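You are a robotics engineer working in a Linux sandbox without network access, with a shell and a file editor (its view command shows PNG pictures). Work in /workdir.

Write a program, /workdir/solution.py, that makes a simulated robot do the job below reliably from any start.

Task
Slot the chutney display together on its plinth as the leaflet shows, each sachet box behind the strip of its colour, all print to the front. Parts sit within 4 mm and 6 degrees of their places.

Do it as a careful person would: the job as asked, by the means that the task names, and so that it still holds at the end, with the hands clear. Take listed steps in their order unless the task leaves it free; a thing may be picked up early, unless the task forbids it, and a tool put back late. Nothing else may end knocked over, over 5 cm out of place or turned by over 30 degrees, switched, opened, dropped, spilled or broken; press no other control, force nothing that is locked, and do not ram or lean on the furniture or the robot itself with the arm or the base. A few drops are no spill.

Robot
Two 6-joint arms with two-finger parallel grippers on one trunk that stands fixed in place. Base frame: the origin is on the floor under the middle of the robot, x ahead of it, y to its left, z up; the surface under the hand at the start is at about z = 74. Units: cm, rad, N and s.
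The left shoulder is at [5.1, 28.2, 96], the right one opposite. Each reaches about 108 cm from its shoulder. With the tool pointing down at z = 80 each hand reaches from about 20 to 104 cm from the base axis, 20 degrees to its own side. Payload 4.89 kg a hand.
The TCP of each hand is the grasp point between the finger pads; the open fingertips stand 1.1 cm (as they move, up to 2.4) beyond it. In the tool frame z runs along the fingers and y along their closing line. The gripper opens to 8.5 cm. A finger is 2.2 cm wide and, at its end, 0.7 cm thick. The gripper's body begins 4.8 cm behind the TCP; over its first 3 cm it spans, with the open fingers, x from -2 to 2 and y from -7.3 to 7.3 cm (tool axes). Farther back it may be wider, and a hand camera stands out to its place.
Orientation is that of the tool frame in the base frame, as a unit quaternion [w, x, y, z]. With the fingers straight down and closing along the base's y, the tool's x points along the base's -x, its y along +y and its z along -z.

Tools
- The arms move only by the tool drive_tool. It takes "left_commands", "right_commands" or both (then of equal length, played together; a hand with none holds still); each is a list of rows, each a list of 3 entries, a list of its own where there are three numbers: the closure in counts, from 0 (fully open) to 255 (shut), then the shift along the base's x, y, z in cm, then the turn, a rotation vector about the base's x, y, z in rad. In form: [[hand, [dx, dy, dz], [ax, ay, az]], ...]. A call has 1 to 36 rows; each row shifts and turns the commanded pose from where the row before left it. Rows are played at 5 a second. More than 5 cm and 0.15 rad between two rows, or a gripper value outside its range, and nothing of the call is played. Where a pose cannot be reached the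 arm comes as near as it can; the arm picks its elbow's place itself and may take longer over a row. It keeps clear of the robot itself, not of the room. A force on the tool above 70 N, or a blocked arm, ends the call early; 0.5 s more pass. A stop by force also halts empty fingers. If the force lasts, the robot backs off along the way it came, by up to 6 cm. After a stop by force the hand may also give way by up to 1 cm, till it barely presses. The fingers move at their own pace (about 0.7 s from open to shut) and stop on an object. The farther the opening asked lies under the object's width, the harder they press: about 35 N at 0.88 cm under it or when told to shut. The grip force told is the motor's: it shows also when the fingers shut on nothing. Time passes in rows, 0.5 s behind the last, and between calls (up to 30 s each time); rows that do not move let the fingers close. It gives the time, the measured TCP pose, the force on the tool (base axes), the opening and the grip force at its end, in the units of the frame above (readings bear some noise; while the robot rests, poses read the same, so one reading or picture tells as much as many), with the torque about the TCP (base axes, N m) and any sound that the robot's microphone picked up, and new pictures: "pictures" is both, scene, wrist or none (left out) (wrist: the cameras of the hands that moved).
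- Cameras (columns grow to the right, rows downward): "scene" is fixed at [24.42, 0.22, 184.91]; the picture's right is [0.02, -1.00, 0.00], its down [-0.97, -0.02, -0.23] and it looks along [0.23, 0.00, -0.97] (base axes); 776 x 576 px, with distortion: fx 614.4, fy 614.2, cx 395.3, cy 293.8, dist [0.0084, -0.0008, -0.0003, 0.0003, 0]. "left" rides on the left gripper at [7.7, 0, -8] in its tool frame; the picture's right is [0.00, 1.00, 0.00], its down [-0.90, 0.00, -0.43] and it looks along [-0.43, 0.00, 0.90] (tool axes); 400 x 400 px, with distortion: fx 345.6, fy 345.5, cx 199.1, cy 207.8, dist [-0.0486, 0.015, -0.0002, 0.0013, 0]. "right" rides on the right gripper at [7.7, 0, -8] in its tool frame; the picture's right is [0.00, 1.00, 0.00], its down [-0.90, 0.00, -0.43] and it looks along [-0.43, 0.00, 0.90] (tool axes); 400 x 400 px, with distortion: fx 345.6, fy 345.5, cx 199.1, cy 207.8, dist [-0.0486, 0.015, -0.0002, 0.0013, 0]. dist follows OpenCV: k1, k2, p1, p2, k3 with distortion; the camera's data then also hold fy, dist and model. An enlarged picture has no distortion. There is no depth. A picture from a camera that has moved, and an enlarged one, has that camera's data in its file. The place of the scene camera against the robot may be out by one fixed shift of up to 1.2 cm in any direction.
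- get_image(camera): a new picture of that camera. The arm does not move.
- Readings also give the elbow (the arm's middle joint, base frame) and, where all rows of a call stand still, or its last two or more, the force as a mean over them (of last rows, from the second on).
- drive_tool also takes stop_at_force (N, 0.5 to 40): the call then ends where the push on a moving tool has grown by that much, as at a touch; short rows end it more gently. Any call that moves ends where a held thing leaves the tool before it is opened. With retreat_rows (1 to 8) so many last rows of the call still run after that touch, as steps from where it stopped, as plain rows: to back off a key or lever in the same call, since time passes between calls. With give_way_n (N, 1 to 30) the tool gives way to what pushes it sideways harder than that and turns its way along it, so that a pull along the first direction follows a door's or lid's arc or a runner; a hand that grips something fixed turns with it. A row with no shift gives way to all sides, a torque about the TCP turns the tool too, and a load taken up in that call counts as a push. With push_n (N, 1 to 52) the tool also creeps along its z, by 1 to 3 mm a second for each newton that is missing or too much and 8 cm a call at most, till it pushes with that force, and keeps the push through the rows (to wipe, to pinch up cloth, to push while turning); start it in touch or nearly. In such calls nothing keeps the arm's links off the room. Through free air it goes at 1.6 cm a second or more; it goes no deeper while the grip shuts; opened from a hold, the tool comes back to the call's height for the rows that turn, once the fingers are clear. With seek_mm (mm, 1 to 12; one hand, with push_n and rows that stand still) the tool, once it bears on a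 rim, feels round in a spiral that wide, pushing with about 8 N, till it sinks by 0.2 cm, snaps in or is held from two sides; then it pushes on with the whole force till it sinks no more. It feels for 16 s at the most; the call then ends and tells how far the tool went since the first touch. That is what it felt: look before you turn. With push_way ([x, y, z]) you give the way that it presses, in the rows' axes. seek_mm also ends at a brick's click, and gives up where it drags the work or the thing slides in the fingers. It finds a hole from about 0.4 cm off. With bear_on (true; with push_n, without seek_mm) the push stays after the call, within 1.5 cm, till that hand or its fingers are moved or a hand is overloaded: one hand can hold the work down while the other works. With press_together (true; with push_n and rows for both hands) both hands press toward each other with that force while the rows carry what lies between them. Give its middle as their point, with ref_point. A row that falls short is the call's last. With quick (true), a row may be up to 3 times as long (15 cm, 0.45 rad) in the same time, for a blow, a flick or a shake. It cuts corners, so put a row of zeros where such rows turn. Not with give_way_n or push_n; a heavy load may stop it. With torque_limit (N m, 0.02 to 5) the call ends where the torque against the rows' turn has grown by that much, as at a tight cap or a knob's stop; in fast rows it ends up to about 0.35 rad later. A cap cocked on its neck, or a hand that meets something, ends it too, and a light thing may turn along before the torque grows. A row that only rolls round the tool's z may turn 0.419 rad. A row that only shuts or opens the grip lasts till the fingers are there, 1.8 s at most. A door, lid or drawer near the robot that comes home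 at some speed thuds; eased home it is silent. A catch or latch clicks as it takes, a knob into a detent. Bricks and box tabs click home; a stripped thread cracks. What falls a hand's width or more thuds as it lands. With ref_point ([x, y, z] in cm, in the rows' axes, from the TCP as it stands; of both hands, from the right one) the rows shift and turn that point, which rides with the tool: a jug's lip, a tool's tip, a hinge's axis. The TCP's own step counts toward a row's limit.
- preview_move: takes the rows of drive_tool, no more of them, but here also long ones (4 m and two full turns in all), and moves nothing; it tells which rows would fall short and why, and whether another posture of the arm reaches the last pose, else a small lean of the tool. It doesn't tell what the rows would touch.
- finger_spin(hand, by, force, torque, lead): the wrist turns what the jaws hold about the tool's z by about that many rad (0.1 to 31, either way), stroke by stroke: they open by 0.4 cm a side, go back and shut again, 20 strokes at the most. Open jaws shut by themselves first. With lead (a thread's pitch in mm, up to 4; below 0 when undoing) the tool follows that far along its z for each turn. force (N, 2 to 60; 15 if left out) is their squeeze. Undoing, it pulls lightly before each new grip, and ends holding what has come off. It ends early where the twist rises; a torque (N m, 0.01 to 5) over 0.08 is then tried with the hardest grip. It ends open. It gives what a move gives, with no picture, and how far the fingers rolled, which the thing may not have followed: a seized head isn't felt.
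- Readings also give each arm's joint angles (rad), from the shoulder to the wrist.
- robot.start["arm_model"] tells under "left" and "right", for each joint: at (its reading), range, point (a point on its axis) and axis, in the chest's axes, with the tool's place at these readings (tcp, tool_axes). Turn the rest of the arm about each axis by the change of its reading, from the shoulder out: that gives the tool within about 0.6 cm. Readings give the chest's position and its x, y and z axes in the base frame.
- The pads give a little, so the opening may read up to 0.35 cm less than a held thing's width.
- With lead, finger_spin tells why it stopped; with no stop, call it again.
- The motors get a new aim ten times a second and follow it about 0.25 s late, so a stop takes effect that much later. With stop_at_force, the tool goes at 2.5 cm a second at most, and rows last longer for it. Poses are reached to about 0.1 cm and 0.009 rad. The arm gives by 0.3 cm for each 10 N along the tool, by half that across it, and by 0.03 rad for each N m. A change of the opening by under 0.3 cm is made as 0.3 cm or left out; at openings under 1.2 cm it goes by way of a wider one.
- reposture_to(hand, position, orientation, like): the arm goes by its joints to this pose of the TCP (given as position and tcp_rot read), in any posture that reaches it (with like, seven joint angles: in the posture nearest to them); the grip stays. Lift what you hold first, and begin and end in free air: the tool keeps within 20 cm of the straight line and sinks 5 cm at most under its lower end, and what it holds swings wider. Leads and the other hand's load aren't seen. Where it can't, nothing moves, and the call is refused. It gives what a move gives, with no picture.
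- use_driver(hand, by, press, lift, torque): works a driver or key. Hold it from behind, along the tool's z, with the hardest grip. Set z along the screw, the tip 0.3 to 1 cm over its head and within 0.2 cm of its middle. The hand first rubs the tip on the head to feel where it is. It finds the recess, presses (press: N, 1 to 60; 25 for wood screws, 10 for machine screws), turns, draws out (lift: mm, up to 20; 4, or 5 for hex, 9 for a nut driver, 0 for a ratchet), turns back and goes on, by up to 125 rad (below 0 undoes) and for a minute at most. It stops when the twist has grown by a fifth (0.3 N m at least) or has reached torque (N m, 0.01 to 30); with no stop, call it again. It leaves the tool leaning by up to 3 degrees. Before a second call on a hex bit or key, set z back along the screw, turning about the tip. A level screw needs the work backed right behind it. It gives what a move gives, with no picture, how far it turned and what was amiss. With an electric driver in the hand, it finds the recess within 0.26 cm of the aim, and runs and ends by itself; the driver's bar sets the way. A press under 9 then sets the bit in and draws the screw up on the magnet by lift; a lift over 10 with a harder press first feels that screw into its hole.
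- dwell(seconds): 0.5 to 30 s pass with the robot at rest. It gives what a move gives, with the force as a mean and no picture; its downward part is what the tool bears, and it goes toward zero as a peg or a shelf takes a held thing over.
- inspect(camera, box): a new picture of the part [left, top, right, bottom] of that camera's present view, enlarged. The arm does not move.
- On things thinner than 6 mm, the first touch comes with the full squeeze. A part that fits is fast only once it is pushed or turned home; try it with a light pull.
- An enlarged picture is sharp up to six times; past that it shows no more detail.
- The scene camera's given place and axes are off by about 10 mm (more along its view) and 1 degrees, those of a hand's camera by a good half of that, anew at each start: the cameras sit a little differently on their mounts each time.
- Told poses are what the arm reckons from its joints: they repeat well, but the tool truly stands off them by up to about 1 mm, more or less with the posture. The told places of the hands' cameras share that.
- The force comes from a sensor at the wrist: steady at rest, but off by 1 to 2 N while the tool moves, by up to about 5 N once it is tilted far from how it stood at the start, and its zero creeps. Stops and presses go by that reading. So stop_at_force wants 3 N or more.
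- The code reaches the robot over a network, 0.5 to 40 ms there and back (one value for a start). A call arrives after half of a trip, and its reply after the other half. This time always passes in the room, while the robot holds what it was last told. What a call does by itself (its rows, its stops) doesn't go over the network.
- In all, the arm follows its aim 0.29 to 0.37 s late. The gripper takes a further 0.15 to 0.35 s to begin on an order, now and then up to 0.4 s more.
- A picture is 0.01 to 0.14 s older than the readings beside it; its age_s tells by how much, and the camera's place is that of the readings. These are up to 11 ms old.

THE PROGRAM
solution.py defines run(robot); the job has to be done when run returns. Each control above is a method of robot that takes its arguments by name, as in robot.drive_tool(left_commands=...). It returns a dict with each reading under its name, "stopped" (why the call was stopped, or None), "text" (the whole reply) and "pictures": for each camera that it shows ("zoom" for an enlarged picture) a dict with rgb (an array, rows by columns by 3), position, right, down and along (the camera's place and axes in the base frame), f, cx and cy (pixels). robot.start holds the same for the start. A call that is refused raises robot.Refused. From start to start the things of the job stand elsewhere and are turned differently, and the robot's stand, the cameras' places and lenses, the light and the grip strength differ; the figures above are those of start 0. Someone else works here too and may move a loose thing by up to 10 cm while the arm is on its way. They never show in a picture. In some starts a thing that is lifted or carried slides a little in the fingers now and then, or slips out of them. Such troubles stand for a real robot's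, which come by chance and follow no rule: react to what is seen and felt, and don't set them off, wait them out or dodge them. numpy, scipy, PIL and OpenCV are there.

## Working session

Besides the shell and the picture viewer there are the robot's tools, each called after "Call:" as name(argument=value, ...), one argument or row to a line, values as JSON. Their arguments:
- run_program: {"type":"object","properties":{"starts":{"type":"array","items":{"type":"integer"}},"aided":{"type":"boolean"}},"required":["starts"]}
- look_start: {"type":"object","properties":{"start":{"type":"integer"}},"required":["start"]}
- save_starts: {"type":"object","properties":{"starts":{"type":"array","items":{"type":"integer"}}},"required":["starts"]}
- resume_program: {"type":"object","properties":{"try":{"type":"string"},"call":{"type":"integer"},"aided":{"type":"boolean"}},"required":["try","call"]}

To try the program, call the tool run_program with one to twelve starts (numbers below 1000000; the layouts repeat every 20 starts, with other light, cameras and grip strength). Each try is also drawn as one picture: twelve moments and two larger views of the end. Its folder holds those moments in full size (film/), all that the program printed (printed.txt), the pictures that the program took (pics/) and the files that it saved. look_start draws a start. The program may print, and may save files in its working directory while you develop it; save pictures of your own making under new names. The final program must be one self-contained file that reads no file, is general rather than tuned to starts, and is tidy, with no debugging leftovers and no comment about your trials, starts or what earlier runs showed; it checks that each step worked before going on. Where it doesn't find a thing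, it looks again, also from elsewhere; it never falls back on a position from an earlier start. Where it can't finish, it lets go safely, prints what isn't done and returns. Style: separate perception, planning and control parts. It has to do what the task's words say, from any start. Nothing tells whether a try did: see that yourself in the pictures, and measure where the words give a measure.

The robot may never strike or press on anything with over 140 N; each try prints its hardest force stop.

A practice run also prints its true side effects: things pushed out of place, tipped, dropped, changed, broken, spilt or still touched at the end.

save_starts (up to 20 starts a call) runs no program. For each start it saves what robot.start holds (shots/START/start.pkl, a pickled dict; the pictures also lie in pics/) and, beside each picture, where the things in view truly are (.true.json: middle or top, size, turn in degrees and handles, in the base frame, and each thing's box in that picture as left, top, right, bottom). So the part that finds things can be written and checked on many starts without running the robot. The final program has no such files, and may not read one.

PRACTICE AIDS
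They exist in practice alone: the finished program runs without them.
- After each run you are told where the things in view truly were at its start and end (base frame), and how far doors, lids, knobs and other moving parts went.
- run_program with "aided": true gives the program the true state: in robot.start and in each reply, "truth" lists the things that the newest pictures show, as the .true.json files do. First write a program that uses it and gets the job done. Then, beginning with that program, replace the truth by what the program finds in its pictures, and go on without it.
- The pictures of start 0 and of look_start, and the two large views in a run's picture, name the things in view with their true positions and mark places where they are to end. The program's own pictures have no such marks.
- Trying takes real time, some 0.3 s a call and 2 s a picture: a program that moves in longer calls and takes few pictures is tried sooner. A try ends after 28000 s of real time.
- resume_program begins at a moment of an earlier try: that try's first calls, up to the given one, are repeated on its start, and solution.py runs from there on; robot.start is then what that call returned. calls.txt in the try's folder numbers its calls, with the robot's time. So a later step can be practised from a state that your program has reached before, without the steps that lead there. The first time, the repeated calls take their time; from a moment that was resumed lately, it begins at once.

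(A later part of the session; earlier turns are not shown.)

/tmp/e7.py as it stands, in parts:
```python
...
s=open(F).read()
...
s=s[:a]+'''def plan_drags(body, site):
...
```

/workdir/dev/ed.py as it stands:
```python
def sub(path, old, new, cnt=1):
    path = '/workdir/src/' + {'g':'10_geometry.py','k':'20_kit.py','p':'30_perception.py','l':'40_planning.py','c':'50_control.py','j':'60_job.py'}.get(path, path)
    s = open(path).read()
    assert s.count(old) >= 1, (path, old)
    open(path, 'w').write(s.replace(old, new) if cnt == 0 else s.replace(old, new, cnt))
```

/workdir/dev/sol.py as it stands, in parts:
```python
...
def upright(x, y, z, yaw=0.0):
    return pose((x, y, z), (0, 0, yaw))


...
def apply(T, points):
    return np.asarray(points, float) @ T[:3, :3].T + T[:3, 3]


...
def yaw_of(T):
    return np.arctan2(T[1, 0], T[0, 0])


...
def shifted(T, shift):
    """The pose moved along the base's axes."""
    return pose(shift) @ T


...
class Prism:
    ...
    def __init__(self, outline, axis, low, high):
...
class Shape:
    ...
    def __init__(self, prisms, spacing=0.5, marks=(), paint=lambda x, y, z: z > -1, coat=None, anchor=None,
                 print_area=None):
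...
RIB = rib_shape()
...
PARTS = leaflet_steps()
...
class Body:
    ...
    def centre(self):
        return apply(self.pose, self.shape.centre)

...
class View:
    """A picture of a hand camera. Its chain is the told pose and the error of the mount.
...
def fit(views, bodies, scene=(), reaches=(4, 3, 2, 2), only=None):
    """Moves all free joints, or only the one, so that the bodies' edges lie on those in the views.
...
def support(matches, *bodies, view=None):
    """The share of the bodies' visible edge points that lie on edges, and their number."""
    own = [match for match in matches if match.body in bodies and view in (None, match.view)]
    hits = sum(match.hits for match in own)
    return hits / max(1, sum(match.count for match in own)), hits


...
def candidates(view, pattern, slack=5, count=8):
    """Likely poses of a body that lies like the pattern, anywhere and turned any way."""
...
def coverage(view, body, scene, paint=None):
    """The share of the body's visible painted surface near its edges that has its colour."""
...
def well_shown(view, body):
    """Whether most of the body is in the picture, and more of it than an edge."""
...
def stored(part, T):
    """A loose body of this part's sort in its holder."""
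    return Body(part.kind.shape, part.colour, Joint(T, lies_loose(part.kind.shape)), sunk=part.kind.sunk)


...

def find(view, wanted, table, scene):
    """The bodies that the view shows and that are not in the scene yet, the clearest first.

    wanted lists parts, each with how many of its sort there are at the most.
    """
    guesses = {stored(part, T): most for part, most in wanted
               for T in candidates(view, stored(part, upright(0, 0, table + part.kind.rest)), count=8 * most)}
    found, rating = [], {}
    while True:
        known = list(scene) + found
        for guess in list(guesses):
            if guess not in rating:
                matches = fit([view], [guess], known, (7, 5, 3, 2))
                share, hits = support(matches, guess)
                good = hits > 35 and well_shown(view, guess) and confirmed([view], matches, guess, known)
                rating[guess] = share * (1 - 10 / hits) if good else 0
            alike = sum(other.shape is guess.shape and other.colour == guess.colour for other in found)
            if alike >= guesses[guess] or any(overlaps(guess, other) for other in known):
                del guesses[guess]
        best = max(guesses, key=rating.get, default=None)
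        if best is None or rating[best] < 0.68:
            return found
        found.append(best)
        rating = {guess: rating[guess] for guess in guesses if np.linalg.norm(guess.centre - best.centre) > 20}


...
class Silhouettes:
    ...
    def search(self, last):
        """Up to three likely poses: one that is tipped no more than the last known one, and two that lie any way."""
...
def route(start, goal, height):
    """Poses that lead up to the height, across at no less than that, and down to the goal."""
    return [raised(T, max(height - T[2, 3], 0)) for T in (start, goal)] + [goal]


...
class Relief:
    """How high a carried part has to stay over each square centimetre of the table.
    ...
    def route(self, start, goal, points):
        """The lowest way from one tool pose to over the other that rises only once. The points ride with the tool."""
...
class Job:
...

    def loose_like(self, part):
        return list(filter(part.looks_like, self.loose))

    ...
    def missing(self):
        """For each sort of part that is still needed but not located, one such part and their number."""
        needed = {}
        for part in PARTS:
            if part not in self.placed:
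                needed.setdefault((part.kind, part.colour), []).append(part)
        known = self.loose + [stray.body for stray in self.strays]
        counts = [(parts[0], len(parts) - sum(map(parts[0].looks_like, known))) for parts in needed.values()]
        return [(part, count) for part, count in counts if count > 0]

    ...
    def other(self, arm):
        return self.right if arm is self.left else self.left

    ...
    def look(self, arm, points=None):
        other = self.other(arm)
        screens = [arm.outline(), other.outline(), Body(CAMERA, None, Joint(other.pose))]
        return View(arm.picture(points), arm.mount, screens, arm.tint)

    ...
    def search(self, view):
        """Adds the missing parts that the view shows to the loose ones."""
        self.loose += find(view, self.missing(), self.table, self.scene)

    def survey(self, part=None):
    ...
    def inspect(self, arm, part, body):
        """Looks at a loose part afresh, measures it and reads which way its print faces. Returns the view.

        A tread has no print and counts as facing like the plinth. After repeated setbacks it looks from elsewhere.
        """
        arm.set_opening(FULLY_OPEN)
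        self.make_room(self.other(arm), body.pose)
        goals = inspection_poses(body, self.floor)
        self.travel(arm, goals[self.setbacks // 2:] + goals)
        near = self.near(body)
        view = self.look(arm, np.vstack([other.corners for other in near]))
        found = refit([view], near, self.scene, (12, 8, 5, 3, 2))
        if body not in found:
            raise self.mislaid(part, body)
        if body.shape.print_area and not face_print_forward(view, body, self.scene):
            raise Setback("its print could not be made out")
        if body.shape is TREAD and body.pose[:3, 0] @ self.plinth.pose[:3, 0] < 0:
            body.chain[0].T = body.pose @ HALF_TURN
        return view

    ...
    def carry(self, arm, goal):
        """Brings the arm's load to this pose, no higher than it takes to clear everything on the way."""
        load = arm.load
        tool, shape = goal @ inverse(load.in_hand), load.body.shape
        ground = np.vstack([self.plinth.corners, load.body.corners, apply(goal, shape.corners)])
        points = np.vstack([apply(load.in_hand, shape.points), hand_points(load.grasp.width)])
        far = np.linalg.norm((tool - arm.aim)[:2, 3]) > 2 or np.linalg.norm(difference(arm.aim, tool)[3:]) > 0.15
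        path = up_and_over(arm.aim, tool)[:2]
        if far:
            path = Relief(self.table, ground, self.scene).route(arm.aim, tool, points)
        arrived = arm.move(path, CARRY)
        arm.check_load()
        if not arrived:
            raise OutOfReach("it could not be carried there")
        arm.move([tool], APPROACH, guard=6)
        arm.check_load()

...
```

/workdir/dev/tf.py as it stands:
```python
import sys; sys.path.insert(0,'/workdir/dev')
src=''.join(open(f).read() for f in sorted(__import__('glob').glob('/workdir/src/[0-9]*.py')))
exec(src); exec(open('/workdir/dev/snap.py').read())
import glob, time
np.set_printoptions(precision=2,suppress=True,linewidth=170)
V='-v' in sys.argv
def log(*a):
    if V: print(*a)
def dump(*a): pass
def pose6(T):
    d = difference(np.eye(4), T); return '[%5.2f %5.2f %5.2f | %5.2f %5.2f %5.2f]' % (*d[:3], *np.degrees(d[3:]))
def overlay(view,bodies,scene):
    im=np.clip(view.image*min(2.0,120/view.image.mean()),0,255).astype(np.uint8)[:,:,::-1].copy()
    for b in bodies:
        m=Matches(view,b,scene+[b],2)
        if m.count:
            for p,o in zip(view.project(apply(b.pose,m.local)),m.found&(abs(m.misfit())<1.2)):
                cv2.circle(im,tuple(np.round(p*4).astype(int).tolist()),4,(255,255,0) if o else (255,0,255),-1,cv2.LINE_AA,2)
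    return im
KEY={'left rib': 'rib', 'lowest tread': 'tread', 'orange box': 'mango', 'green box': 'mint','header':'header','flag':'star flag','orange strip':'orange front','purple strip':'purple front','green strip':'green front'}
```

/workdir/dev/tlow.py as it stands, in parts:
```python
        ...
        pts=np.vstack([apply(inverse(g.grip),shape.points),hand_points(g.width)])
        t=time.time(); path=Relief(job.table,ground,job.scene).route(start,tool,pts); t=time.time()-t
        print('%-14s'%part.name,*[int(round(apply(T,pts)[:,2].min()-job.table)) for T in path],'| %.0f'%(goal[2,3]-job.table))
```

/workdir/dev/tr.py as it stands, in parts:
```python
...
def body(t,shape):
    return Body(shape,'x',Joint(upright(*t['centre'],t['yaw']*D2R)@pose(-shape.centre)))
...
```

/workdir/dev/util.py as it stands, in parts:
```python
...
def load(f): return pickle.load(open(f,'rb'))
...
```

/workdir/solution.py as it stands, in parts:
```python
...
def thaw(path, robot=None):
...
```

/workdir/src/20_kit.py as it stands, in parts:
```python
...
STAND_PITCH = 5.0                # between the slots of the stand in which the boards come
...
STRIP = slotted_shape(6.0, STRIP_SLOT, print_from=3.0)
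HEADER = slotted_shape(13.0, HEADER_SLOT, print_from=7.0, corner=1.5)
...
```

```bash
cd /workdir && grep "search: missing" runs/052_start17/log.txt | head -16 | cut -c1-200; sed -n 20,92p src/30_perception.py; sed -n 138,350p src/30_perception.py
```

```text
   59 search: missing [('left rib', 3), ('lowest tread', 3), ('orange strip', 1), ('green strip', 1), ('purple strip', 1), ('purple box', 1), ('header', 1), ('flag', 1)]
   66 search: missing [('left rib', 3), ('orange strip', 1), ('green strip', 1), ('purple strip', 1), ('header', 1)]
   74 search: missing [('left rib', 3)]
   79 search: missing [('left rib', 3)]
   82 search: missing [('left rib', 1)]
   86 search: missing [('left rib', 1)]
   89 search: missing [('left rib', 1)]
   92 search: missing [('left rib', 1)]
   96 search: missing [('left rib', 1)]
   99 search: missing [('left rib', 1)]
  102 search: missing [('left rib', 1)]
  109 search: missing [('left rib', 1)]
  113 search: missing [('left rib', 1)]
  114 search: missing [('left rib', 1)]
  188 search: missing [('left rib', 2), ('orange strip', 1), ('green strip', 1), ('purple strip', 1), ('header', 1)]
  192 search: missing [('left rib', 2), ('orange strip', 1), ('green strip', 1), ('purple strip', 1), ('header', 1)]
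PIXEL_NOISE = 0.8


def table_tint(rgb):
    """The commonest nearly grey colour in a picture of the table."""
    pixels = rgb[::4, ::4].reshape(-1, 3) + 1.0
    pixels = pixels[(pixels.min(1) > 40) & (pixels.max(1) < 250)]
    chroma = np.log(pixels / pixels[:, [1]])
    middle = np.array([-0.05, 0.0, 0.1])
    for radius in (0.25, 0.15, 0.1, 0.07):
        distance = np.linalg.norm(chroma - middle, axis=1)
        middle = np.median(chroma[distance <= max(radius, np.percentile(distance, 5))], axis=0)
    return np.exp(middle)


def colour_likeness(hsv, colour):
    hue_from, hue_to, sat_from, sat_to = COLOURS[colour]
    hue, saturation, value = cv2.split(hsv)
    hue_off = np.abs((hue - (hue_from + hue_to) / 2 + 180) % 360 - 180) - (hue_to - hue_from) / 2
    sat_off = np.maximum((sat_from - saturation) / (0.3 * sat_from), (saturation - sat_to) / 0.1)
    return np.clip(0.5 - hue_off / 8, 0, 1) * np.clip(0.5 - sat_off, 0, 1) * np.clip(value / 8 - 1, 0, 1)


def sample(image, pixels):
    """The image's values at an array (rows, columns, 2) of pixels."""
    pixels = pixels.astype(np.float32)
    return cv2.remap(image, pixels[..., 0], pixels[..., 1], cv2.INTER_CUBIC, borderMode=cv2.BORDER_REPLICATE)


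def disc(radius):
    return cv2.getStructuringElement(cv2.MORPH_ELLIPSE, (2 * radius + 1,) * 2)


class Joint:
    """One link in a chain of poses. With a spread (3 shifts, 3 turns) a fit may change it."""

    def __init__(self, T, spread=None):
        self.T = T.copy()
        self.loosen(spread)

    def loosen(self, spread):
        """Takes the present value as what is expected, give or take the spread."""
        self.prior = self.T.copy()
        self.spread = None if spread is None else np.maximum(np.array(spread, float), 1e-5)


def chain_pose(chain):
    T = np.eye(4)
    for joint in chain:
        T = T @ joint.T
    return T


class Body:
    """A shape of one colour at the end of a chain of poses. A holder may hide its foot."""

    def __init__(self, shape, colour, *chain, sunk=0.0):
        self.shape, self.colour, self.chain = shape, colour, chain
        self.exposed = shape.points[:, 2] > sunk if sunk else np.ones(len(shape.points), bool)

    @property
    def pose(self):
        return chain_pose(self.chain)

    @property
    def centre(self):
        return apply(self.pose, self.shape.centre)

    @property
    def corners(self):
        return apply(self.pose, self.shape.corners)



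    def sees(self, points, bodies=()):
        """Which points are in the picture with neither a gripper nor one of the bodies before them."""
        seen = self.frames(self.project(points))
        for body in list(bodies) + self.screens:
            if seen.any():
                back = inverse(body.pose)
                seen[seen] = ~body.shape.hides(apply(back, points[seen]), apply(back, self.eye))
        return seen

    def likeness(self, colour):
        """How well each pixel fits the colour, from 0 to 1."""
        if colour not in self._likeness:
            self._likeness[colour] = colour_likeness(self.hsv, colour)
        return self._likeness[colour]


def facing_edges(shape, eye, focal, reach=0.5):
    """Which edge points face an eye given in the shape's frame, which are on the outline, and which show paint."""
    to_eye = eye - shape.points
    distance = np.linalg.norm(to_eye, axis=1)
    to_eye /= distance[:, None]
    facing = (shape.normals * to_eye).sum(2)
    outline = facing.min(0) <= 0
    keep = (facing.max(0) > 0) & (np.abs((shape.tangents * to_eye).sum(1)) < 0.96)
    # A crease is left out where the outline lies within a search's reach of it, in pixels.
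    keep &= outline | (facing.min(0) * shape.thickness * focal / distance > reach + 1)
    return keep, outline, shape.painted & np.any((facing > 0) & shape.paint(*shape.rims.T).T, axis=0)


class Matches:
    """A body's visible edge points in one view, each paired with an edge found in the picture."""

    STEP = 0.5

    def __init__(self, view, body, scene, reach):
        self.view, self.body = view, body
        shape, T = body.shape, body.pose
        points = apply(T, shape.points)
        keep, outline, painted = facing_edges(shape, apply(inverse(T), view.eye), view.focal[0], reach)
        keep &= body.exposed
        keep[keep] = view.sees(points[keep], [body] + [other for other in scene if other is not body])
        self.count = int(keep.sum())
        self.local = shape.points[keep]
        self.found = np.zeros(self.count, bool)
        self.pixels = view.project(points[keep])
        along, outward = (view.project(apply(T, self.local + 0.05 * way[keep])) - self.pixels
                          for way in (shape.tangents, shape.normals.sum(0)))
        along /= np.maximum(np.linalg.norm(along, axis=1, keepdims=True), 1e-9)
        self.normals = along[:, ::-1] * (1, -1)
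        self.normals[(self.normals * outward).sum(1) < 0] *= -1
        if self.count:
            self._find_edges(along, outline[keep, None], painted[keep, None], reach)

    def _find_edges(self, along, outline, painted, reach):
        offsets = np.arange(-reach - 1.5, reach + 1.6, self.STEP)
        line = self.pixels[:, None] + offsets[:, None] * self.normals[:, None]
        profile = np.mean([sample(self.view.image, line + k * along[:, None]) for k in (-1.2, 0, 1.2)], axis=0)
        change = profile[:, 4:] - profile[:, :-4]
        slope = np.linalg.norm(change, axis=2) / (profile.mean(axis=(1, 2))[:, None] + 30)
        before, peak, after = slope[:, :-2], slope[:, 1:-1], slope[:, 2:]
        offsets, line = offsets[3:-3], line[:, 3:-3]
        inside, outside = (np.clip(sample(self.view.likeness(self.body.colour), line + k * self.normals[:, None]), 0, 1)
                           for k in (-2.2, 2.2))
        possible = ~painted | (np.where(outline, inside, np.maximum(inside, outside)) > 0.15)
        typical = np.where(outline, inside * (1 - outside), np.minimum(inside, outside))
        merit = peak / (peak + 0.2) * (0.5 + typical) * np.exp(-(offsets / reach) ** 2)
        merit *= possible & (peak >= before) & (peak > after) & (peak > MIN_CONTRAST)
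        best = merit.argmax(1)
        at = np.arange(self.count), best
        self.found = merit[at] > 0
        bend = np.minimum(before[at] - 2 * peak[at] + after[at], -1e-9)
        offset = offsets[best] + self.STEP * np.clip((before[at] - after[at]) / (2 * bend), -0.5, 0.5)
        self.pixels = self.pixels + offset[:, None] * self.normals
        self.trust = np.where(self.found, peak[at] / (peak[at] + 0.1), 0)

    def misfit(self, points=None):
        """How many pixels each edge point lies off its edge."""
        points = apply(self.body.pose, self.local) if points is None else points
        return ((self.view.project(points) - self.pixels) * self.normals).sum(1)

    @property
    def hits(self):
        pixels_per_cm = self.view.focal[0] / np.linalg.norm(apply(self.body.pose, self.local) - self.view.eye, axis=1)
        return int((self.found & (np.abs(self.misfit()) < np.maximum(1.2, 0.07 * pixels_per_cm))).sum())

    def equations(self, columns, scale):
        """Normal equations for the free joints, with outliers weighed down."""
        points = apply(self.body.pose, self.local)
        misfit = self.misfit(points)
        slope = np.column_stack([(self.misfit(points + 0.01 * e) - misfit) / 0.01 for e in np.eye(3)])
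        J = np.zeros((self.count, 6 * len(columns)))
        for chain, sign in ((self.body.chain, 1), (self.view.chain, -1)):
            for k, joint in enumerate(chain):
                if joint in columns:
                    F = chain_pose(chain[:k + 1])
                    turning = np.cross(points - F[:3, 3], slope)
                    J[:, columns[joint]] += sign * np.hstack([slope @ F[:3, :3], turning @ F[:3, :3]])
        weight = self.trust / (1 + (misfit / scale) ** 2) ** 2 / PIXEL_NOISE ** 2
        return J.T @ (J * weight[:, None]), J.T @ (misfit * weight)


def fit(views, bodies, scene=(), reaches=(4, 3, 2, 2), only=None):
    """Moves all free joints, or only the one, so that the bodies' edges lie on those in the views.

    Each round looks for edges within its reach, in pixels. The scene holds further bodies that
    may hide them. Returns the last round's matches.
    """
    chains = [thing.chain for thing in list(views) + list(bodies)]
    free = dict.fromkeys(joint for chain in chains for joint in chain
                         if joint.spread is not None and only in (None, joint))
    columns = {joint: slice(6 * k, 6 * k + 6) for k, joint in enumerate(free)}
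    scene = list(dict.fromkeys(list(bodies) + list(scene)))
    for reach in reaches:
        matches = [Matches(view, body, scene, reach) for view in views for body in bodies]
        for _ in range(3 if free else 0):
            H = np.diag(np.concatenate([joint.spread ** -2 for joint in free]))
            g = H @ np.concatenate([difference(joint.prior, joint.T) for joint in free])
            for match in matches:
                if match.count:
                    dH, dg = match.equations(columns, 0.6 * reach)
                    H, g = H + dH, g + dg
            step = -np.linalg.solve(H, g)
            for joint, column in columns.items():
                joint.T = joint.T @ pose(*step[column].reshape(2, 3))
    return matches


def support(matches, *bodies, view=None):
    """The share of the bodies' visible edge points that lie on edges, and their number."""
    own = [match for match in matches if match.body in bodies and view in (None, match.view)]
    hits = sum(match.hits for match in own)
    return hits / max(1, sum(match.count for match in own)), hits


def follow_slide(views, body, scene):
    """Fits a body that may have slid or turned on the second joint of its chain. The first view shows it best."""
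    joint, start = body.chain[1], body.chain[1].T
    results = []
    for turn in (None, 0, 0.2, -0.2, 0.45, -0.45):
        joint.T = start @ pose(turn=(0, turn or 0, 0))
        if turn is not None:
            fit(views[:1], [body], scene, (22, 16, 12, 9), only=joint)
            fit(views, [body], scene, (14, 10), only=joint)
        matches = fit(views, [body], scene, (7, 5, 3, 2), only=joint)
        results.append((support(matches, body)[0], joint.T))
        if results[-1][0] > 0.85:
            break
    if len(results) > 1: log("   hypotheses", np.array([r[0] for r in results]))  #DEV
    joint.T = max(results, key=lambda result: result[0])[1]


def fit_with_display(views, body, display, scene):
    """Fits the display and a body by it, first each alone and then both together."""
    fit(views, display, scene + [body], (7, 5, 3))
    follow_slide(views, body, scene)
    return fit(views, display + [body], scene, (4, 3, 2, 2))


def edge_maps(view, colour, slack):
    """For 8 directions, how near each pixel is to an edge of that direction beside the colour."""
    image = np.log(cv2.GaussianBlur(view.image, (0, 0), 0.8) + 25)
    gx, gy = (cv2.Sobel(image, cv2.CV_32F, *order) / 8 for order in ((1, 0), (0, 1)))
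    xx, yy, xy = (gx * gx).sum(2), (gy * gy).sum(2), (gx * gy).sum(2)
    direction = np.arctan2(2 * xy, xx - yy) / 2
    strength = np.clip(np.sqrt(xx + yy) / 0.05 - 0.3, 0, 1) * cv2.dilate(view.likeness(colour), disc(3))
    maps = []
    for k in range(8):
        response = cv2.GaussianBlur(strength * np.cos(direction - k * np.pi / 8) ** 12, (0, 0), 1.0)
        graded = (cv2.dilate(response, disc(slack)) + cv2.dilate(response, disc(slack // 2))) / 2
        maps.append(np.pad(graded, 1))
    return np.array(maps, np.float32)


def candidates(view, pattern, slack=5, count=8):
    """Likely poses of a body that lies like the pattern, anywhere and turned any way."""
    shape, colour, rest = pattern.shape, pattern.colour, pattern.pose
    anchor = apply(rest, shape.anchor)
    mask = cv2.morphologyEx((view.likeness(colour) > 0.4).astype(np.uint8), cv2.MORPH_OPEN, disc(1))
    spots = view.cast(np.argwhere(cv2.dilate(mask, disc(2))[::2, ::2])[:, ::-1] * 2.0, anchor[2])
    pitch = 0.12 * slack
    spots = np.unique(np.round(spots[:, :2] / pitch), axis=0) * pitch
    spots = spots[np.linalg.norm(spots - view.eye[:2], axis=1) < 55]
    maps = edge_maps(view, colour, slack)
    camera = view.lens @ inverse(view.pose)[:3]
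    tiles = np.floor(spots / 10)
    found = []
    for tile in np.unique(tiles, axis=0):
        group = spots[(tiles == tile).all(1)]
        middle = group.mean(0)
        moves = ((group - middle) @ camera[:, :2].T).astype(np.float32)
        for yaw in np.arange(-np.pi, np.pi, 0.014 * slack):
            T = upright(*middle, 0, yaw) @ shifted(rest, (-anchor[0], -anchor[1], 0))
            keep = facing_edges(shape, apply(inverse(T), view.eye), view.focal[0])[0]
            keep = np.flatnonzero(keep & shape.painted & pattern.exposed)
            keep = keep[np.linspace(0, len(keep) - 1, 60).astype(int)]
            points = apply(T, shape.points[keep])
            along = view.project(points + 0.05 * shape.tangents[keep] @ T[:3, :3].T) - view.project(points)
            bins = np.round(np.arctan2(-along[:, 0], along[:, 1]) * 8 / np.pi).astype(int) % 8
            rays = moves[:, None] + (points @ camera[:, :3].T + camera[:, 3]).astype(np.float32)
            pixels = np.clip(rays[..., :2] / np.maximum(rays[..., 2:], 1) + 1.5, 0, view.size + 1).astype(int)
            scores = maps[bins, pixels[..., 1], pixels[..., 0]].mean(1)
            for best in np.argsort(-scores)[:3]:
                found.append((scores[best], shifted(T, (*(group[best] - middle), 0))))
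    poses = []
    for score, T in sorted(found, key=lambda entry: -entry[0]):
        if score < 0.2 or len(poses) == count:
            break
        if not any(same_spot(shape, T, other, 1.2) for other in poses):
            poses.append(T)
    return poses
```

```bash
cd /workdir && for d in runs/0[345]*_start*; do n=$(grep -m1 -n "checkpoint" $d/log.txt | cut -d: -f1); [ -n "$n" ] && echo "$d $(head -$n $d/log.txt | grep -c 'search: missing') $(head -$n $d/log.txt | grep 'search: missing' | tail -1 | cut -c1-70)"; done | awk '$2>0' | grep -v "missing \[\]" ; echo; for d in runs/0[345]*_start*; do n=$(grep -m1 -n "checkpoint" $d/log.txt | cut -d: -f1); [ -n "$n" ] && head -$n $d/log.txt | grep -c 'search: missing'; done | sort -n | uniq -c | tr '\n' ';'; ls runs/052_start17/pics | grep png | head -30 | tr '\n' ' '
```

```text
runs/052_start17 14   114 search: missing [('left rib', 1)]

     13 0;      3 4;     21 5;      1 6;      1 8;      3 13;      1 14;000_left.png 000_right.png 000_scene.png 010_right.png 013_right.png 017_right.png 020_right.png 024_right.png 027_right.png 031_right.png 036_left.png 039_left.png 043_left.png 046_left.png 050_left.png 053_left.png 059_right.png 064_right.png 069_left.png 074_right.png 078_left.png 083_right.png 088_left.png 092_left.png 097_right.png 101_right.png 106_left.png 112_right.png 116_right.png 120_left.png grep: runs/034_start2/log.txt: No such file or directory
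grep: runs/035_start2/log.txt: No such file or directory
grep: runs/034_start2/log.txt: No such file or directory
grep: runs/035_start2/log.txt: No such file or directory
```

```bash
cd /workdir && sed -n 90,207p src/40_planning.py; python3 -c "
import cv2,numpy as np
a=[cv2.imread('runs/052_start17/pics/%s.png'%f) for f in ('069_left','078_left','092_left','106_left','112_right','120_left')]
cv2.imwrite('/tmp/v.png',np.vstack([np.hstack(a[:3]),np.hstack(a[3:])]))
"
```

```text
    choices = ((0, 22), (0, 16), (0, -20), (40, 25), (-40, 25), (90, 10), (-90, 10))
    return [viewpoint(body.centre, heading + np.radians(turn), np.radians(slant), 34, floor) for turn, slant in choices]


def watching_poses(side, part, place, plinth_yaw, floor):
    """Tool poses from which the arm on this side sees a part go into its place, best first."""
    target = apply(place, part.kind.shape.centre * (1, 1, 0.6)) + 0.5 * part.kind.entry * UP
    slant = np.radians(58 if part.kind in (HEADERS, FLAGS) else 50)
    angles = (72, 85, 95) if part.kind is RIBS else (48, 60, 72, 85)
    return [viewpoint(target, plinth_yaw + np.pi / 2 - side * np.radians(angle), slant - steeper, distance, floor)
            for distance, steeper in ((42, 0), (48, 0), (38, 0.2)) for angle in angles]


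def by_corner(shape, depth, play):
    """The poses, relative to its seat, by which a board goes into a groove hardly longer than itself.

    It goes in by one corner, well inside the groove, is slid up to the groove's end and only then is levelled.
    """
    corner, end = np.array([shape.lower[0], 0, 0]), -0.15 - play
    stages = ((0.25 + play, HOVER, 2.5), (0.25 + play, 0.5, 2.5), (0.25 + play, -0.55, 2.5), (end, -0.55, 2.5),
              (end, -0.55, 0), (0, -0.1 - depth, 0))
    return [pose(corner + (x, 0, depth + z), (0, -np.radians(tip), 0)) @ pose(-corner) for x, z, tip in stages]


def way_in(kind):
    """The poses, relative to its place, by which a part goes in: from where it hovers to just below its seat.

    A tread comes down well in front of the next step and is then moved back.
    """
    if kind is RIBS:
        return by_corner(RIB, kind.entry, 0.0)
    front = -0.6 if kind is TREADS else 0
    return [pose((0, y, z)) for y, z in ((front, kind.entry + HOVER), (0, kind.entry + 0.5), (0, -0.1))]


def way_home(kind):
    """The same for the holder in which the part came."""
    if kind in (STRIPS, HEADERS):
        return by_corner(kind.shape, STAND_TOP - kind.rest, 0.1)
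    return [pose((0, 0, z)) for z in (kind.sunk + HOVER, kind.sunk + 0.5, 0)]


def nearest_first(bodies, spot):
    return sorted(bodies, key=lambda body: np.linalg.norm(body.centre - spot))


def highest_near(start, end, radius, obstacles):
    """The highest point of the obstacles within a radius of a level path."""
    way = end[:2] - start[:2]
    highest = -np.inf
    for body in obstacles:
        points = apply(body.pose, body.shape.points)
        share = np.clip((points[:, :2] - start[:2]) @ way / max(way @ way, 1e-9), 0, 1)
        near = np.linalg.norm(points[:, :2] - start[:2] - share[:, None] * way, axis=1) < radius
        highest = points[near, 2].max(initial=highest)
    return highest


def route(start, goal, height):
    """Poses that lead up to the height, across at no less than that, and down to the goal."""
    return [raised(T, max(height - T[2, 3], 0)) for T in (start, goal)] + [goal]


def up_and_over(start, goal):
    """The route that makes its level move at the height of its higher end."""
    return route(start, goal, max(start[2, 3], goal[2, 3]))


def whole_steps(start, goal):
    """The tool pose nearest to the goal whose position and heading lie whole steps of the drive from the start's."""
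    a, b = (np.r_[T[:3, 3], tool_angles(T)] for T in (start, goal))
    b[:4] = a[:4] + np.round((b - a)[:4] / DRIVE_STEP) * DRIVE_STEP
    return tool_pose(b[:3], b[3], b[4:])


def steps_between(start, goal, pace, turn):
    """Tool poses from start to goal, at most `pace` and `turn` apart; the heading never passes the wrist's limit."""
    a, b = (np.r_[T[:3, 3], tool_angles(T)] for T in (start, goal))
    count = int(np.ceil(max(np.linalg.norm((b - a)[:3]) / pace, np.linalg.norm((b - a)[3:]) / turn) - 1e-6))
    return [tool_pose(p[:3], p[3], p[4:]) for p in np.linspace(a, b, count + 1)[1:]]


def swept(points, start, goal):
    """Where points given in the tool frame lie, from the TCP, while the tool turns from one pose to the other."""
    return np.vstack([points @ T[:3, :3].T for T in [start, goal] + steps_between(start, goal, np.inf, 0.3)])


class Relief:
    """How high a carried part has to stay over each square centimetre of the table.

    Within the hull of the given ground, only the bodies stand higher than a box. Beyond it, things are taken to
    rise steeply.
    """

    ORIGIN, SIZE = np.array([0, -100]), np.array([150, 200])
    LEAST, UNKNOWN = 7.5, 22.0

    def __init__(self, table, ground, bodies):
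        beyond = np.ones(self.SIZE, np.uint8)
        cv2.fillConvexPoly(beyond, cv2.convexHull(np.column_stack(self._cells(ground)[::-1])), 0)
        rise = np.minimum(self.LEAST + 1.5 * cv2.distanceTransform(beyond, cv2.DIST_L2, 3), self.UNKNOWN)
        points = np.vstack([apply(body.pose, body.shape.points) for body in bodies])
        tops = np.zeros(self.SIZE)
        np.maximum.at(tops, self._cells(points), points[:, 2])
        self.heights = np.maximum(table + rise, cv2.dilate(tops, disc(3)) + MOST_SLIDE)

    def _cells(self, points):
        return tuple(np.clip(points[:, :2] - self.ORIGIN, 0, self.SIZE - 1).astype(np.int32).T)

    def route(self, start, goal, points):
        """The lowest way from one tool pose to over the other that rises only once. The points ride with the tool."""
        poses = [start] + steps_between(start, goal, 2.5, 0.11)
        clouds = [apply(T, points) - T[2, 3] * UP for T in poses]
        needed = np.array([(self.heights[self._cells(cloud)] - cloud[:, 2]).max() for cloud in clouds])
        needed = np.r_[start[2, 3], needed, goal[2, 3]]
        needed = np.max([needed[:-2], needed[1:-1], needed[2:]], axis=0)
        levels = np.minimum(np.maximum.accumulate(needed), np.maximum.accumulate(needed[::-1])[::-1])
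        return [raised(T, level - T[2, 3]) for T, level in zip(poses, levels)]
```

View /tmp/v.png

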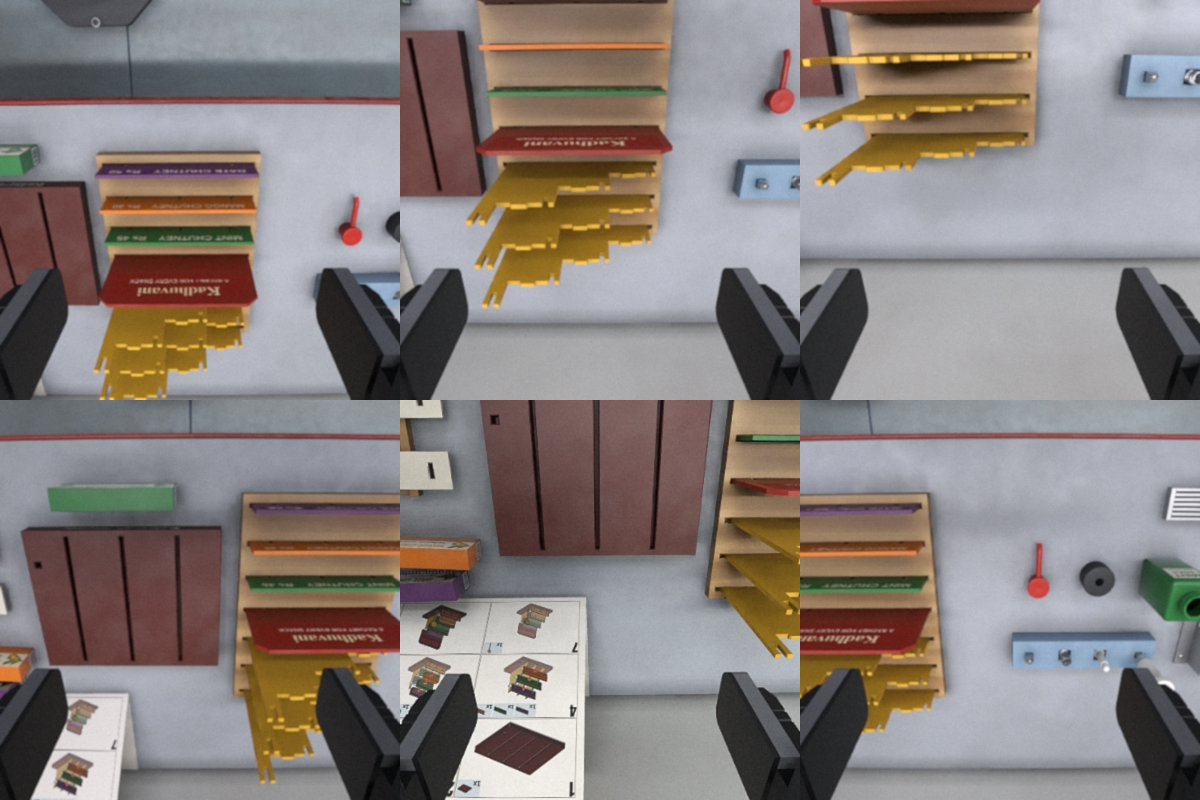

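```bash
cd /workdir && ls runs/052_start17/*.pkl | head -3; cat > dev/tq.py <<'EOF'
exec(open('/workdir/dev/tf.py').read())
import json
def pic(path):
    j=json.load(open(path+'.json')); p={k:(np.array(v) if isinstance(v,list) else v) for k,v in j.items()}
    p['rgb']=cv2.imread(path+'.png')[:,:,::-1].copy(); 
    if 'f' not in p: p['f']=p['fx']
    return p
job=thaw(sorted(glob.glob('/workdir/runs/052_start17/c*.pkl'))[0])
rib=PARTS[0]
for n in ('078_left','092_left','069_left'):
    v=View(pic('/workdir/runs/052_start17/pics/'+n),job.left.mount,[],job.left.tint)
    print(n)
    cs=candidates(v, stored(rib, upright(0, 0, job.table + rib.kind.rest)), count=24)
    print(' cands',[tuple(np.round(apply(T,RIB.centre)[:2],1).tolist())+(round(np.degrees(yaw_of(T))),) for T in cs][:12])
    r0=job.loose_like(rib)[0]
    g=stored(rib,shifted(min(job.loose_like(rib),key=lambda b:b.centre[0]).pose,(-5,0,0)))
    m=fit([v],[g],job.scene,(7,5,3,2)); print(' direct',g.centre,support(m,g),well_shown(v,g),coverage(v,g,job.scene))
    print(' find',[b.centre for b in find(v,[(rib,1)],job.table,job.scene)])
EOF
python3 dev/tq.py
```

```text
runs/052_start17/c0104.pkl
runs/052_start17/c0131.pkl
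runs/052_start17/c0142.pkl
078_left
 cands [(68.8, 27.6, -88), (73.3, 27.6, -92), (76.0, 16.6, 161), (73.3, 27.6, -84), (67.9, 27.6, -84), (77.1, 16.4, 157), (69.4, 27.6, -96), (75.7, 16.7, 153), (76.7, 16.9, 165), (77.9, 16.3, 165), (71.4, 16.4, 149), (72.5, 27.5, -80)]
 direct [63.78 27.68 83.91] (0.8910256410256411, 139) True 1.0
 find []
092_left
 cands [(67.9, 27.6, -84), (68.2, 28.2, -88), (69.1, 27.6, -92), (68.5, 29.4, -92), (63.8, 24.0, 93), (72.7, 27.6, -84), (69.2, 20.5, 101), (73.6, 27.6, -88), (63.8, 27.0, 93), (63.8, 25.8, 93), (73.2, 18.8, 125), (67.1, 27.5, -80)]
 direct [63.78 27.78 83.94] (0.9375, 90) False 1.0
 find []
069_left
 cands [(70.1, 16.3, 165), (69.4, 16.0, 161), (75.6, 25.3, 173), (70.6, 15.4, 161), (76.1, 15.7, 165), (73.8, 25.3, 173), (68.8, 27.6, -96), (69.0, 31.2, -180), (70.2, 31.2, -180), (67.9, 27.6, -92), (76.7, 16.0, 169), (73.1, 16.0, 169)]
 direct [63.84 27.68 83.96] (0.9411764705882353, 96) True 0.9767441860465116
 find []
```

```bash
cd /workdir && cat > /tmp/e.py <<'EOF'
import sys; sys.path.insert(0,'/workdir/dev')
from ed import sub
sub('p','''def find(view, wanted, table, scene):
    """The bodies that the view shows and that are not in the scene yet, the clearest first.

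    wanted lists parts, each with how many of its sort there are at the most.
    """
    guesses = {stored(part, T): most for part, most in wanted
               for T in candidates(view, stored(part, upright(0, 0, table + part.kind.rest)), count=8 * most)}
    found, rating = [], {}
    while True:
        known = list(scene) + found
        for guess in list(guesses):
            if guess not in rating:
''','''def next_slots(part, table, scene):
    """The poses in which a board would stand beside the known ones, either way round."""
    boards = [body for body in scene if {body.shape, part.kind.shape} <= {RIB, STRIP, HEADER}]
    return [upright(*apply(board.pose, (0, y, 0))[:2], table + part.kind.rest, yaw_of(board.pose) + turn)
            for board, y, turn in itertools.product(boards, (-STAND_PITCH, STAND_PITCH), (0, np.pi))]


def find(view, wanted, table, scene):
    """The bodies that the view shows and that are not in the scene yet, the clearest first.

    wanted lists parts, each with how many of its sort there are at the most.
    """
    guesses = {stored(part, T): most for part, most in wanted for T in next_slots(part, table, scene)
               + candidates(view, stored(part, upright(0, 0, table + part.kind.rest)), count=8 * most)}
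    found, rating = [], {}
    while True:
        known = list(scene) + found
        for guess in list(guesses):
            if guess not in rating:
''')
sub('j','''        self.loose += find(view, self.missing(), self.table, self.scene)
''','''        while found := find(view, self.missing(), self.table, self.scene):
            self.loose += found
''')
sub('j','''        near = self.near(body)
        view = self.look(arm, np.vstack([other.corners for other in near]))
''','''        if self.missing():
            self.search(self.look(arm))
        near = self.near(body)
        view = self.look(arm, np.vstack([other.corners for other in near]))
''')
sub('j','''            path = Relief(self.table, ground, self.scene).route(arm.aim, tool, points)
''','''            path = Relief(self.table, ground, self.scene, self.all_located).route(arm.aim, tool, points)
''')
sub('j','''    def loose_like(self, part):''','''    @property
    def all_located(self):
        return not self.missing() and all(stray.views for stray in self.strays)

    def loose_like(self, part):''')
sub('j','''        known = self.loose + [stray.body for stray in self.strays]
''','''        known = self.loose + [thing.body for thing in self.strays + [self.left.load, self.right.load] if thing]
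''')
sub('l','''    Within the hull of the given ground, only the bodies stand higher than a box. Beyond it, things are taken to
    rise steeply.
''','''    Within the hull of the given ground, only the bodies stand higher than a box, unless their list is not
    complete. Beyond it, things are taken to rise steeply.
''')
sub('l','''    def __init__(self, table, ground, bodies):''','''    def __init__(self, table, ground, bodies, complete):''')
sub('l','''        rise = np.minimum(self.LEAST + 1.5 * cv2.distanceTransform(beyond, cv2.DIST_L2, 3), self.UNKNOWN)
''','''        least = self.LEAST if complete else self.UNKNOWN
        rise = np.minimum(least + 1.5 * cv2.distanceTransform(beyond, cv2.DIST_L2, 3), self.UNKNOWN)
''')
EOF
python3 /tmp/e.py; python3 --version; sed -i 's/job.scene).route/job.scene,True).route/' dev/tlow.py; time python3 dev/tq.py | grep -v cands; grep -n "def looks_like" -A3 src/20_kit.py
```

```text
Python 3.13.15
078_left
 direct [63.78 27.68 83.91] (0.8910256410256411, 139) True 1.0
 find [array([63.77, 27.68, 83.93])]
092_left
 direct [63.78 27.78 83.94] (0.9375, 90) False 1.0
 find []
069_left
 direct [63.84 27.68 83.96] (0.9411764705882353, 96) True 0.9767441860465116
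 find [array([63.81, 27.69, 83.99])]
138:    def looks_like(self, body):
139-        return body.shape is self.kind.shape and body.colour == self.colour
140-
141-
real	0m3.253s
user	0m3.398s
sys	0m0.064s
```

```bash
cd /workdir && cat > /tmp/e.py <<'EOF'
import sys; sys.path.insert(0,'/workdir/dev')
from ed import sub
sub('j','''        known = self.loose + [thing.body for thing in self.strays + [self.left.load, self.right.load] if thing]
''','''        known = self.loose + [stray.body for stray in self.strays]
''')
sub('j','''        needed = {}
        for part in PARTS:
            if part not in self.placed:
''','''        needed, in_hand = {}, [arm.load.part for arm in (self.left, self.right) if arm.load]
        for part in PARTS:
            if part not in self.placed and part not in in_hand:
''')
EOF
python3 /tmp/e.py; for r in 052_start0 052_start6 052_start17; do echo $r; grep -E "checkpoint" runs/$r/log.txt | tr -s ' ' | tr '\n' ';' | cut -c1-420; echo; done; grep -E "MISHAP|SETBACK|LOCATED|drag|stopped|touch |grasp |checkpoint.*setback" runs/052_start10/log.txt | awk '$1>1330' | cut -c1-165 | head -60
```

```text
052_start0
 79 checkpoint 67 left rib; 105 checkpoint 85 setback; 110 checkpoint 87 left rib; 261 checkpoint 176 setback; 261 checkpoint 176 left rib; 390 checkpoint 248 setback; 390 checkpoint 248 left rib; 408 checkpoint 260 setback; 408 checkpoint 260 left rib; 425 checkpoint 272 setback; 425 checkpoint 272 left rib; 442 checkpoint 284 setback; 442 checkpoint 284 left rib; 460 checkpoint 296 setback; 460 checkpoint 296 left 

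052_start6
 113 checkpoint 100 left rib; 156 checkpoint 128 middle rib; 183 checkpoint 147 setback; 189 checkpoint 149 middle rib; 271 checkpoint 201 setback; 271 checkpoint 201 middle rib; 300 checkpoint 223 setback; 300 checkpoint 223 middle rib; 328 checkpoint 245 setback; 328 checkpoint 245 middle rib; 357 checkpoint 267 setback; 357 checkpoint 267 middle rib; 385 checkpoint 289 setback; 385 checkpoint 289 middle rib; 414 c

052_start17
 114 checkpoint 104 left rib; 146 checkpoint 131 setback; 174 checkpoint 142 left rib; 236 checkpoint 205 setback; 236 checkpoint 205 left rib; 312 checkpoint 254 setback; 312 checkpoint 254 left rib; 353 checkpoint 280 setback; 353 checkpoint 280 left rib; 394 checkpoint 306 setback; 394 checkpoint 306 left rib; 435 checkpoint 331 setback; 435 checkpoint 331 left rib; 475 checkpoint 356 setback; 475 checkpoint 356 l

 1336 LOCATED header red [74.88 25.28 76.2 ] yaw -91.4 tilt 90.1 ERR rel [-0.06 -0.   -0.01] yaw 0.2 tilt 90 plinth [-0.03 -0.07  0.02]
 1362 grasp red [74.84 25.32 76.2 ] yaw -91.4 tilt 90.1 opening 3.9 width 0.5 [-9.1  0.  11. ] False 7 [ -1.36 -35.09   0.92]
 1380 SETBACK header it slipped out of the fingers
 1380    checkpoint 840 setback
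 1405 LOCATED header red [75.47 24.8  76.2 ] yaw -97.7 tilt 90.1 ERR rel [ 0.03  0.01 -0.01] yaw 0.8 tilt 90 plinth [-0.03 -0.07  0.02]
 1415    drag? [0.4  2.97 0.  ] 1
 1415    drag? [-2.97  0.4   0.  ] 1
 1434 left stopped: stopped in row 7 (left hand): the force on the tool changed by as much [75.49, 24.76, 78.91] [0.7, 0.3, 0.5] 0.0
 1434 touch [ 0.02 -0.04  0.06] [0.7 0.3 0.5]
 1436 dragged [-2.94  0.4   0.05] [ 2.  -0.3  3.9]
 1459 LOCATED header red [73.08 25.13 76.21] yaw -99.8 tilt 90.0 ERR rel [-0.01  0.01 -0.  ] yaw 0.8 tilt 90 plinth [-0.03 -0.07  0.02]
 1468    drag? [-2.96  0.51  0.  ] 1
 1468    drag? [0.51 2.96 0.  ] 1
 1468    drag? [-1.73  2.45  0.  ] 1
 1468    drag? [-4.43  0.76  0.  ] 1
 1468    drag? [0.76 4.43 0.  ] 1
 1468    drag? [-2.6   3.68  0.  ] 1
 1468    drag? [-6.41  1.1   0.  ] 1
 1468    drag? [1.1  6.41 0.  ] 1
 1468    drag? [-3.75  5.31  0.  ] 1
 1468    drag? [-8.87  1.53  0.  ] 1
 1468    drag? [1.53 8.87 0.  ] 1
 1492 left stopped: stopped in row 7 (left hand): the force on the tool changed by as much [73.11, 25.19, 78.89] [0.1, -0.3, -0.4] 0.0
 1492 touch [0.03 0.06 0.03] [ 0.1 -0.3 -0.4]
 1496 dragged [1.53 8.96 0.01] [-0.4 -2.1  5. ]
 1519 LOCATED header red [74.09 28.5  76.2 ] yaw -97.1 tilt 90.1 ERR rel [ 0.04 -0.07 -0.01] yaw 0.5 tilt 90 plinth [-0.03 -0.07  0.02]
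 1543 grasp red [74.08 28.55 76.19] yaw -97.1 tilt 90.1 opening 3.9 width 0.5 [-9.1  0.   6.5] False 7 [ -7.07 -34.77   4.43]
 1547 left stopped: stopped in row 8 (left hand): the force on the tool changed by as much [75.43, 38.81, 78.78] [1.7, -1.4, 2.1] 3.92
 1547 SETBACK header the fingers touched something on their way in
 1547    checkpoint 944 setback
 1576 LOCATED header red [73.57 27.25 76.2 ] yaw -99.3 tilt 90.1 ERR rel [-0.02 -0.01 -0.12] yaw 0.2 tilt 90 plinth [-0.03 -0.07  0.02]
 1586    drag? [-2.96  0.49  0.  ] 1
 1586    drag? [0.49 2.96 0.  ] 1
 1586    drag? [ 1.75 -2.44  0.  ] 1
 1586    drag? [-1.75  2.44  0.  ] 1
 1586    drag? [-2.44 -1.75  0.  ] 1
 1586    drag? [-4.44  0.73  0.  ] 1
 1586    drag? [0.73 4.44 0.  ] 1
 1586    drag? [-2.62  3.66  0.  ] 1
 1586    drag? [-6.41  1.05  0.  ] 1
 1586    drag? [1.05 6.41 0.  ] 1
 1607 left stopped: stopped in row 7 (left hand): the force on the tool changed by as much [73.46, 27.28, 78.89] [0.5, -0.1, 0.9] 0.0
 1607 touch [-0.11  0.03  0.04] [ 0.5 -0.1  0.9]
 1610 dragged [0.96 6.42 0.02] [-1.1 -1.5  3.5]
 1633 LOCATED header red [73.96 27.96 76.19] yaw -97.7 tilt 90.2 ERR rel [-0.03 -0.02 -0.13] yaw 0.9 tilt 90 plinth [-0.03 -0.07  0.02]
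 1642    drag? [-0.4  -2.97  0.  ] 1
 1642    drag? [0.4  2.97 0.  ] 1
 1642    drag? [-2.97  0.4   0.  ] 1
 1642    drag? [ 1.82 -2.39  0.  ] 1
 1642    drag? [-2.39 -1.82  0.  ] 1
 1642    drag? [-1.82  2.39  0.  ] 1
 1642    drag? [0.6  4.46 0.  ] 1
 1642    drag? [-4.46  0.6   0.  ] 1
 1642    drag? [-2.73  3.58  0.  ] 1
 1642    drag? [0.87 6.44 0.  ] 1
 1665 left stopped: stopped in row 7 (left hand): the force on the tool changed by as much [73.9, 28.01, 78.88] [0.5, 0.7, -0.2] 0.0
 1665 touch [-0.06  0.05  0.04] [ 0.5  0.7 -0.2]
 1668 dragged [0.87 6.42 0.04] [-0.5 -1.5  3.7]
 1691 LOCATED header red [74.29 28.57 76.21] yaw -96.2 tilt 90.1 ERR rel [-0.07  0.11 -0.01] yaw 1.4 tilt 90 plinth [-0.03 -0.07  0.02]
 1715 grasp red [74.27 28.58 76.21] yaw -96.1 tilt 90.0 opening 3.1 width 0.5 [-9.1  0.   6.5] False 7 [ -6.13 -44.86   4.87]
```

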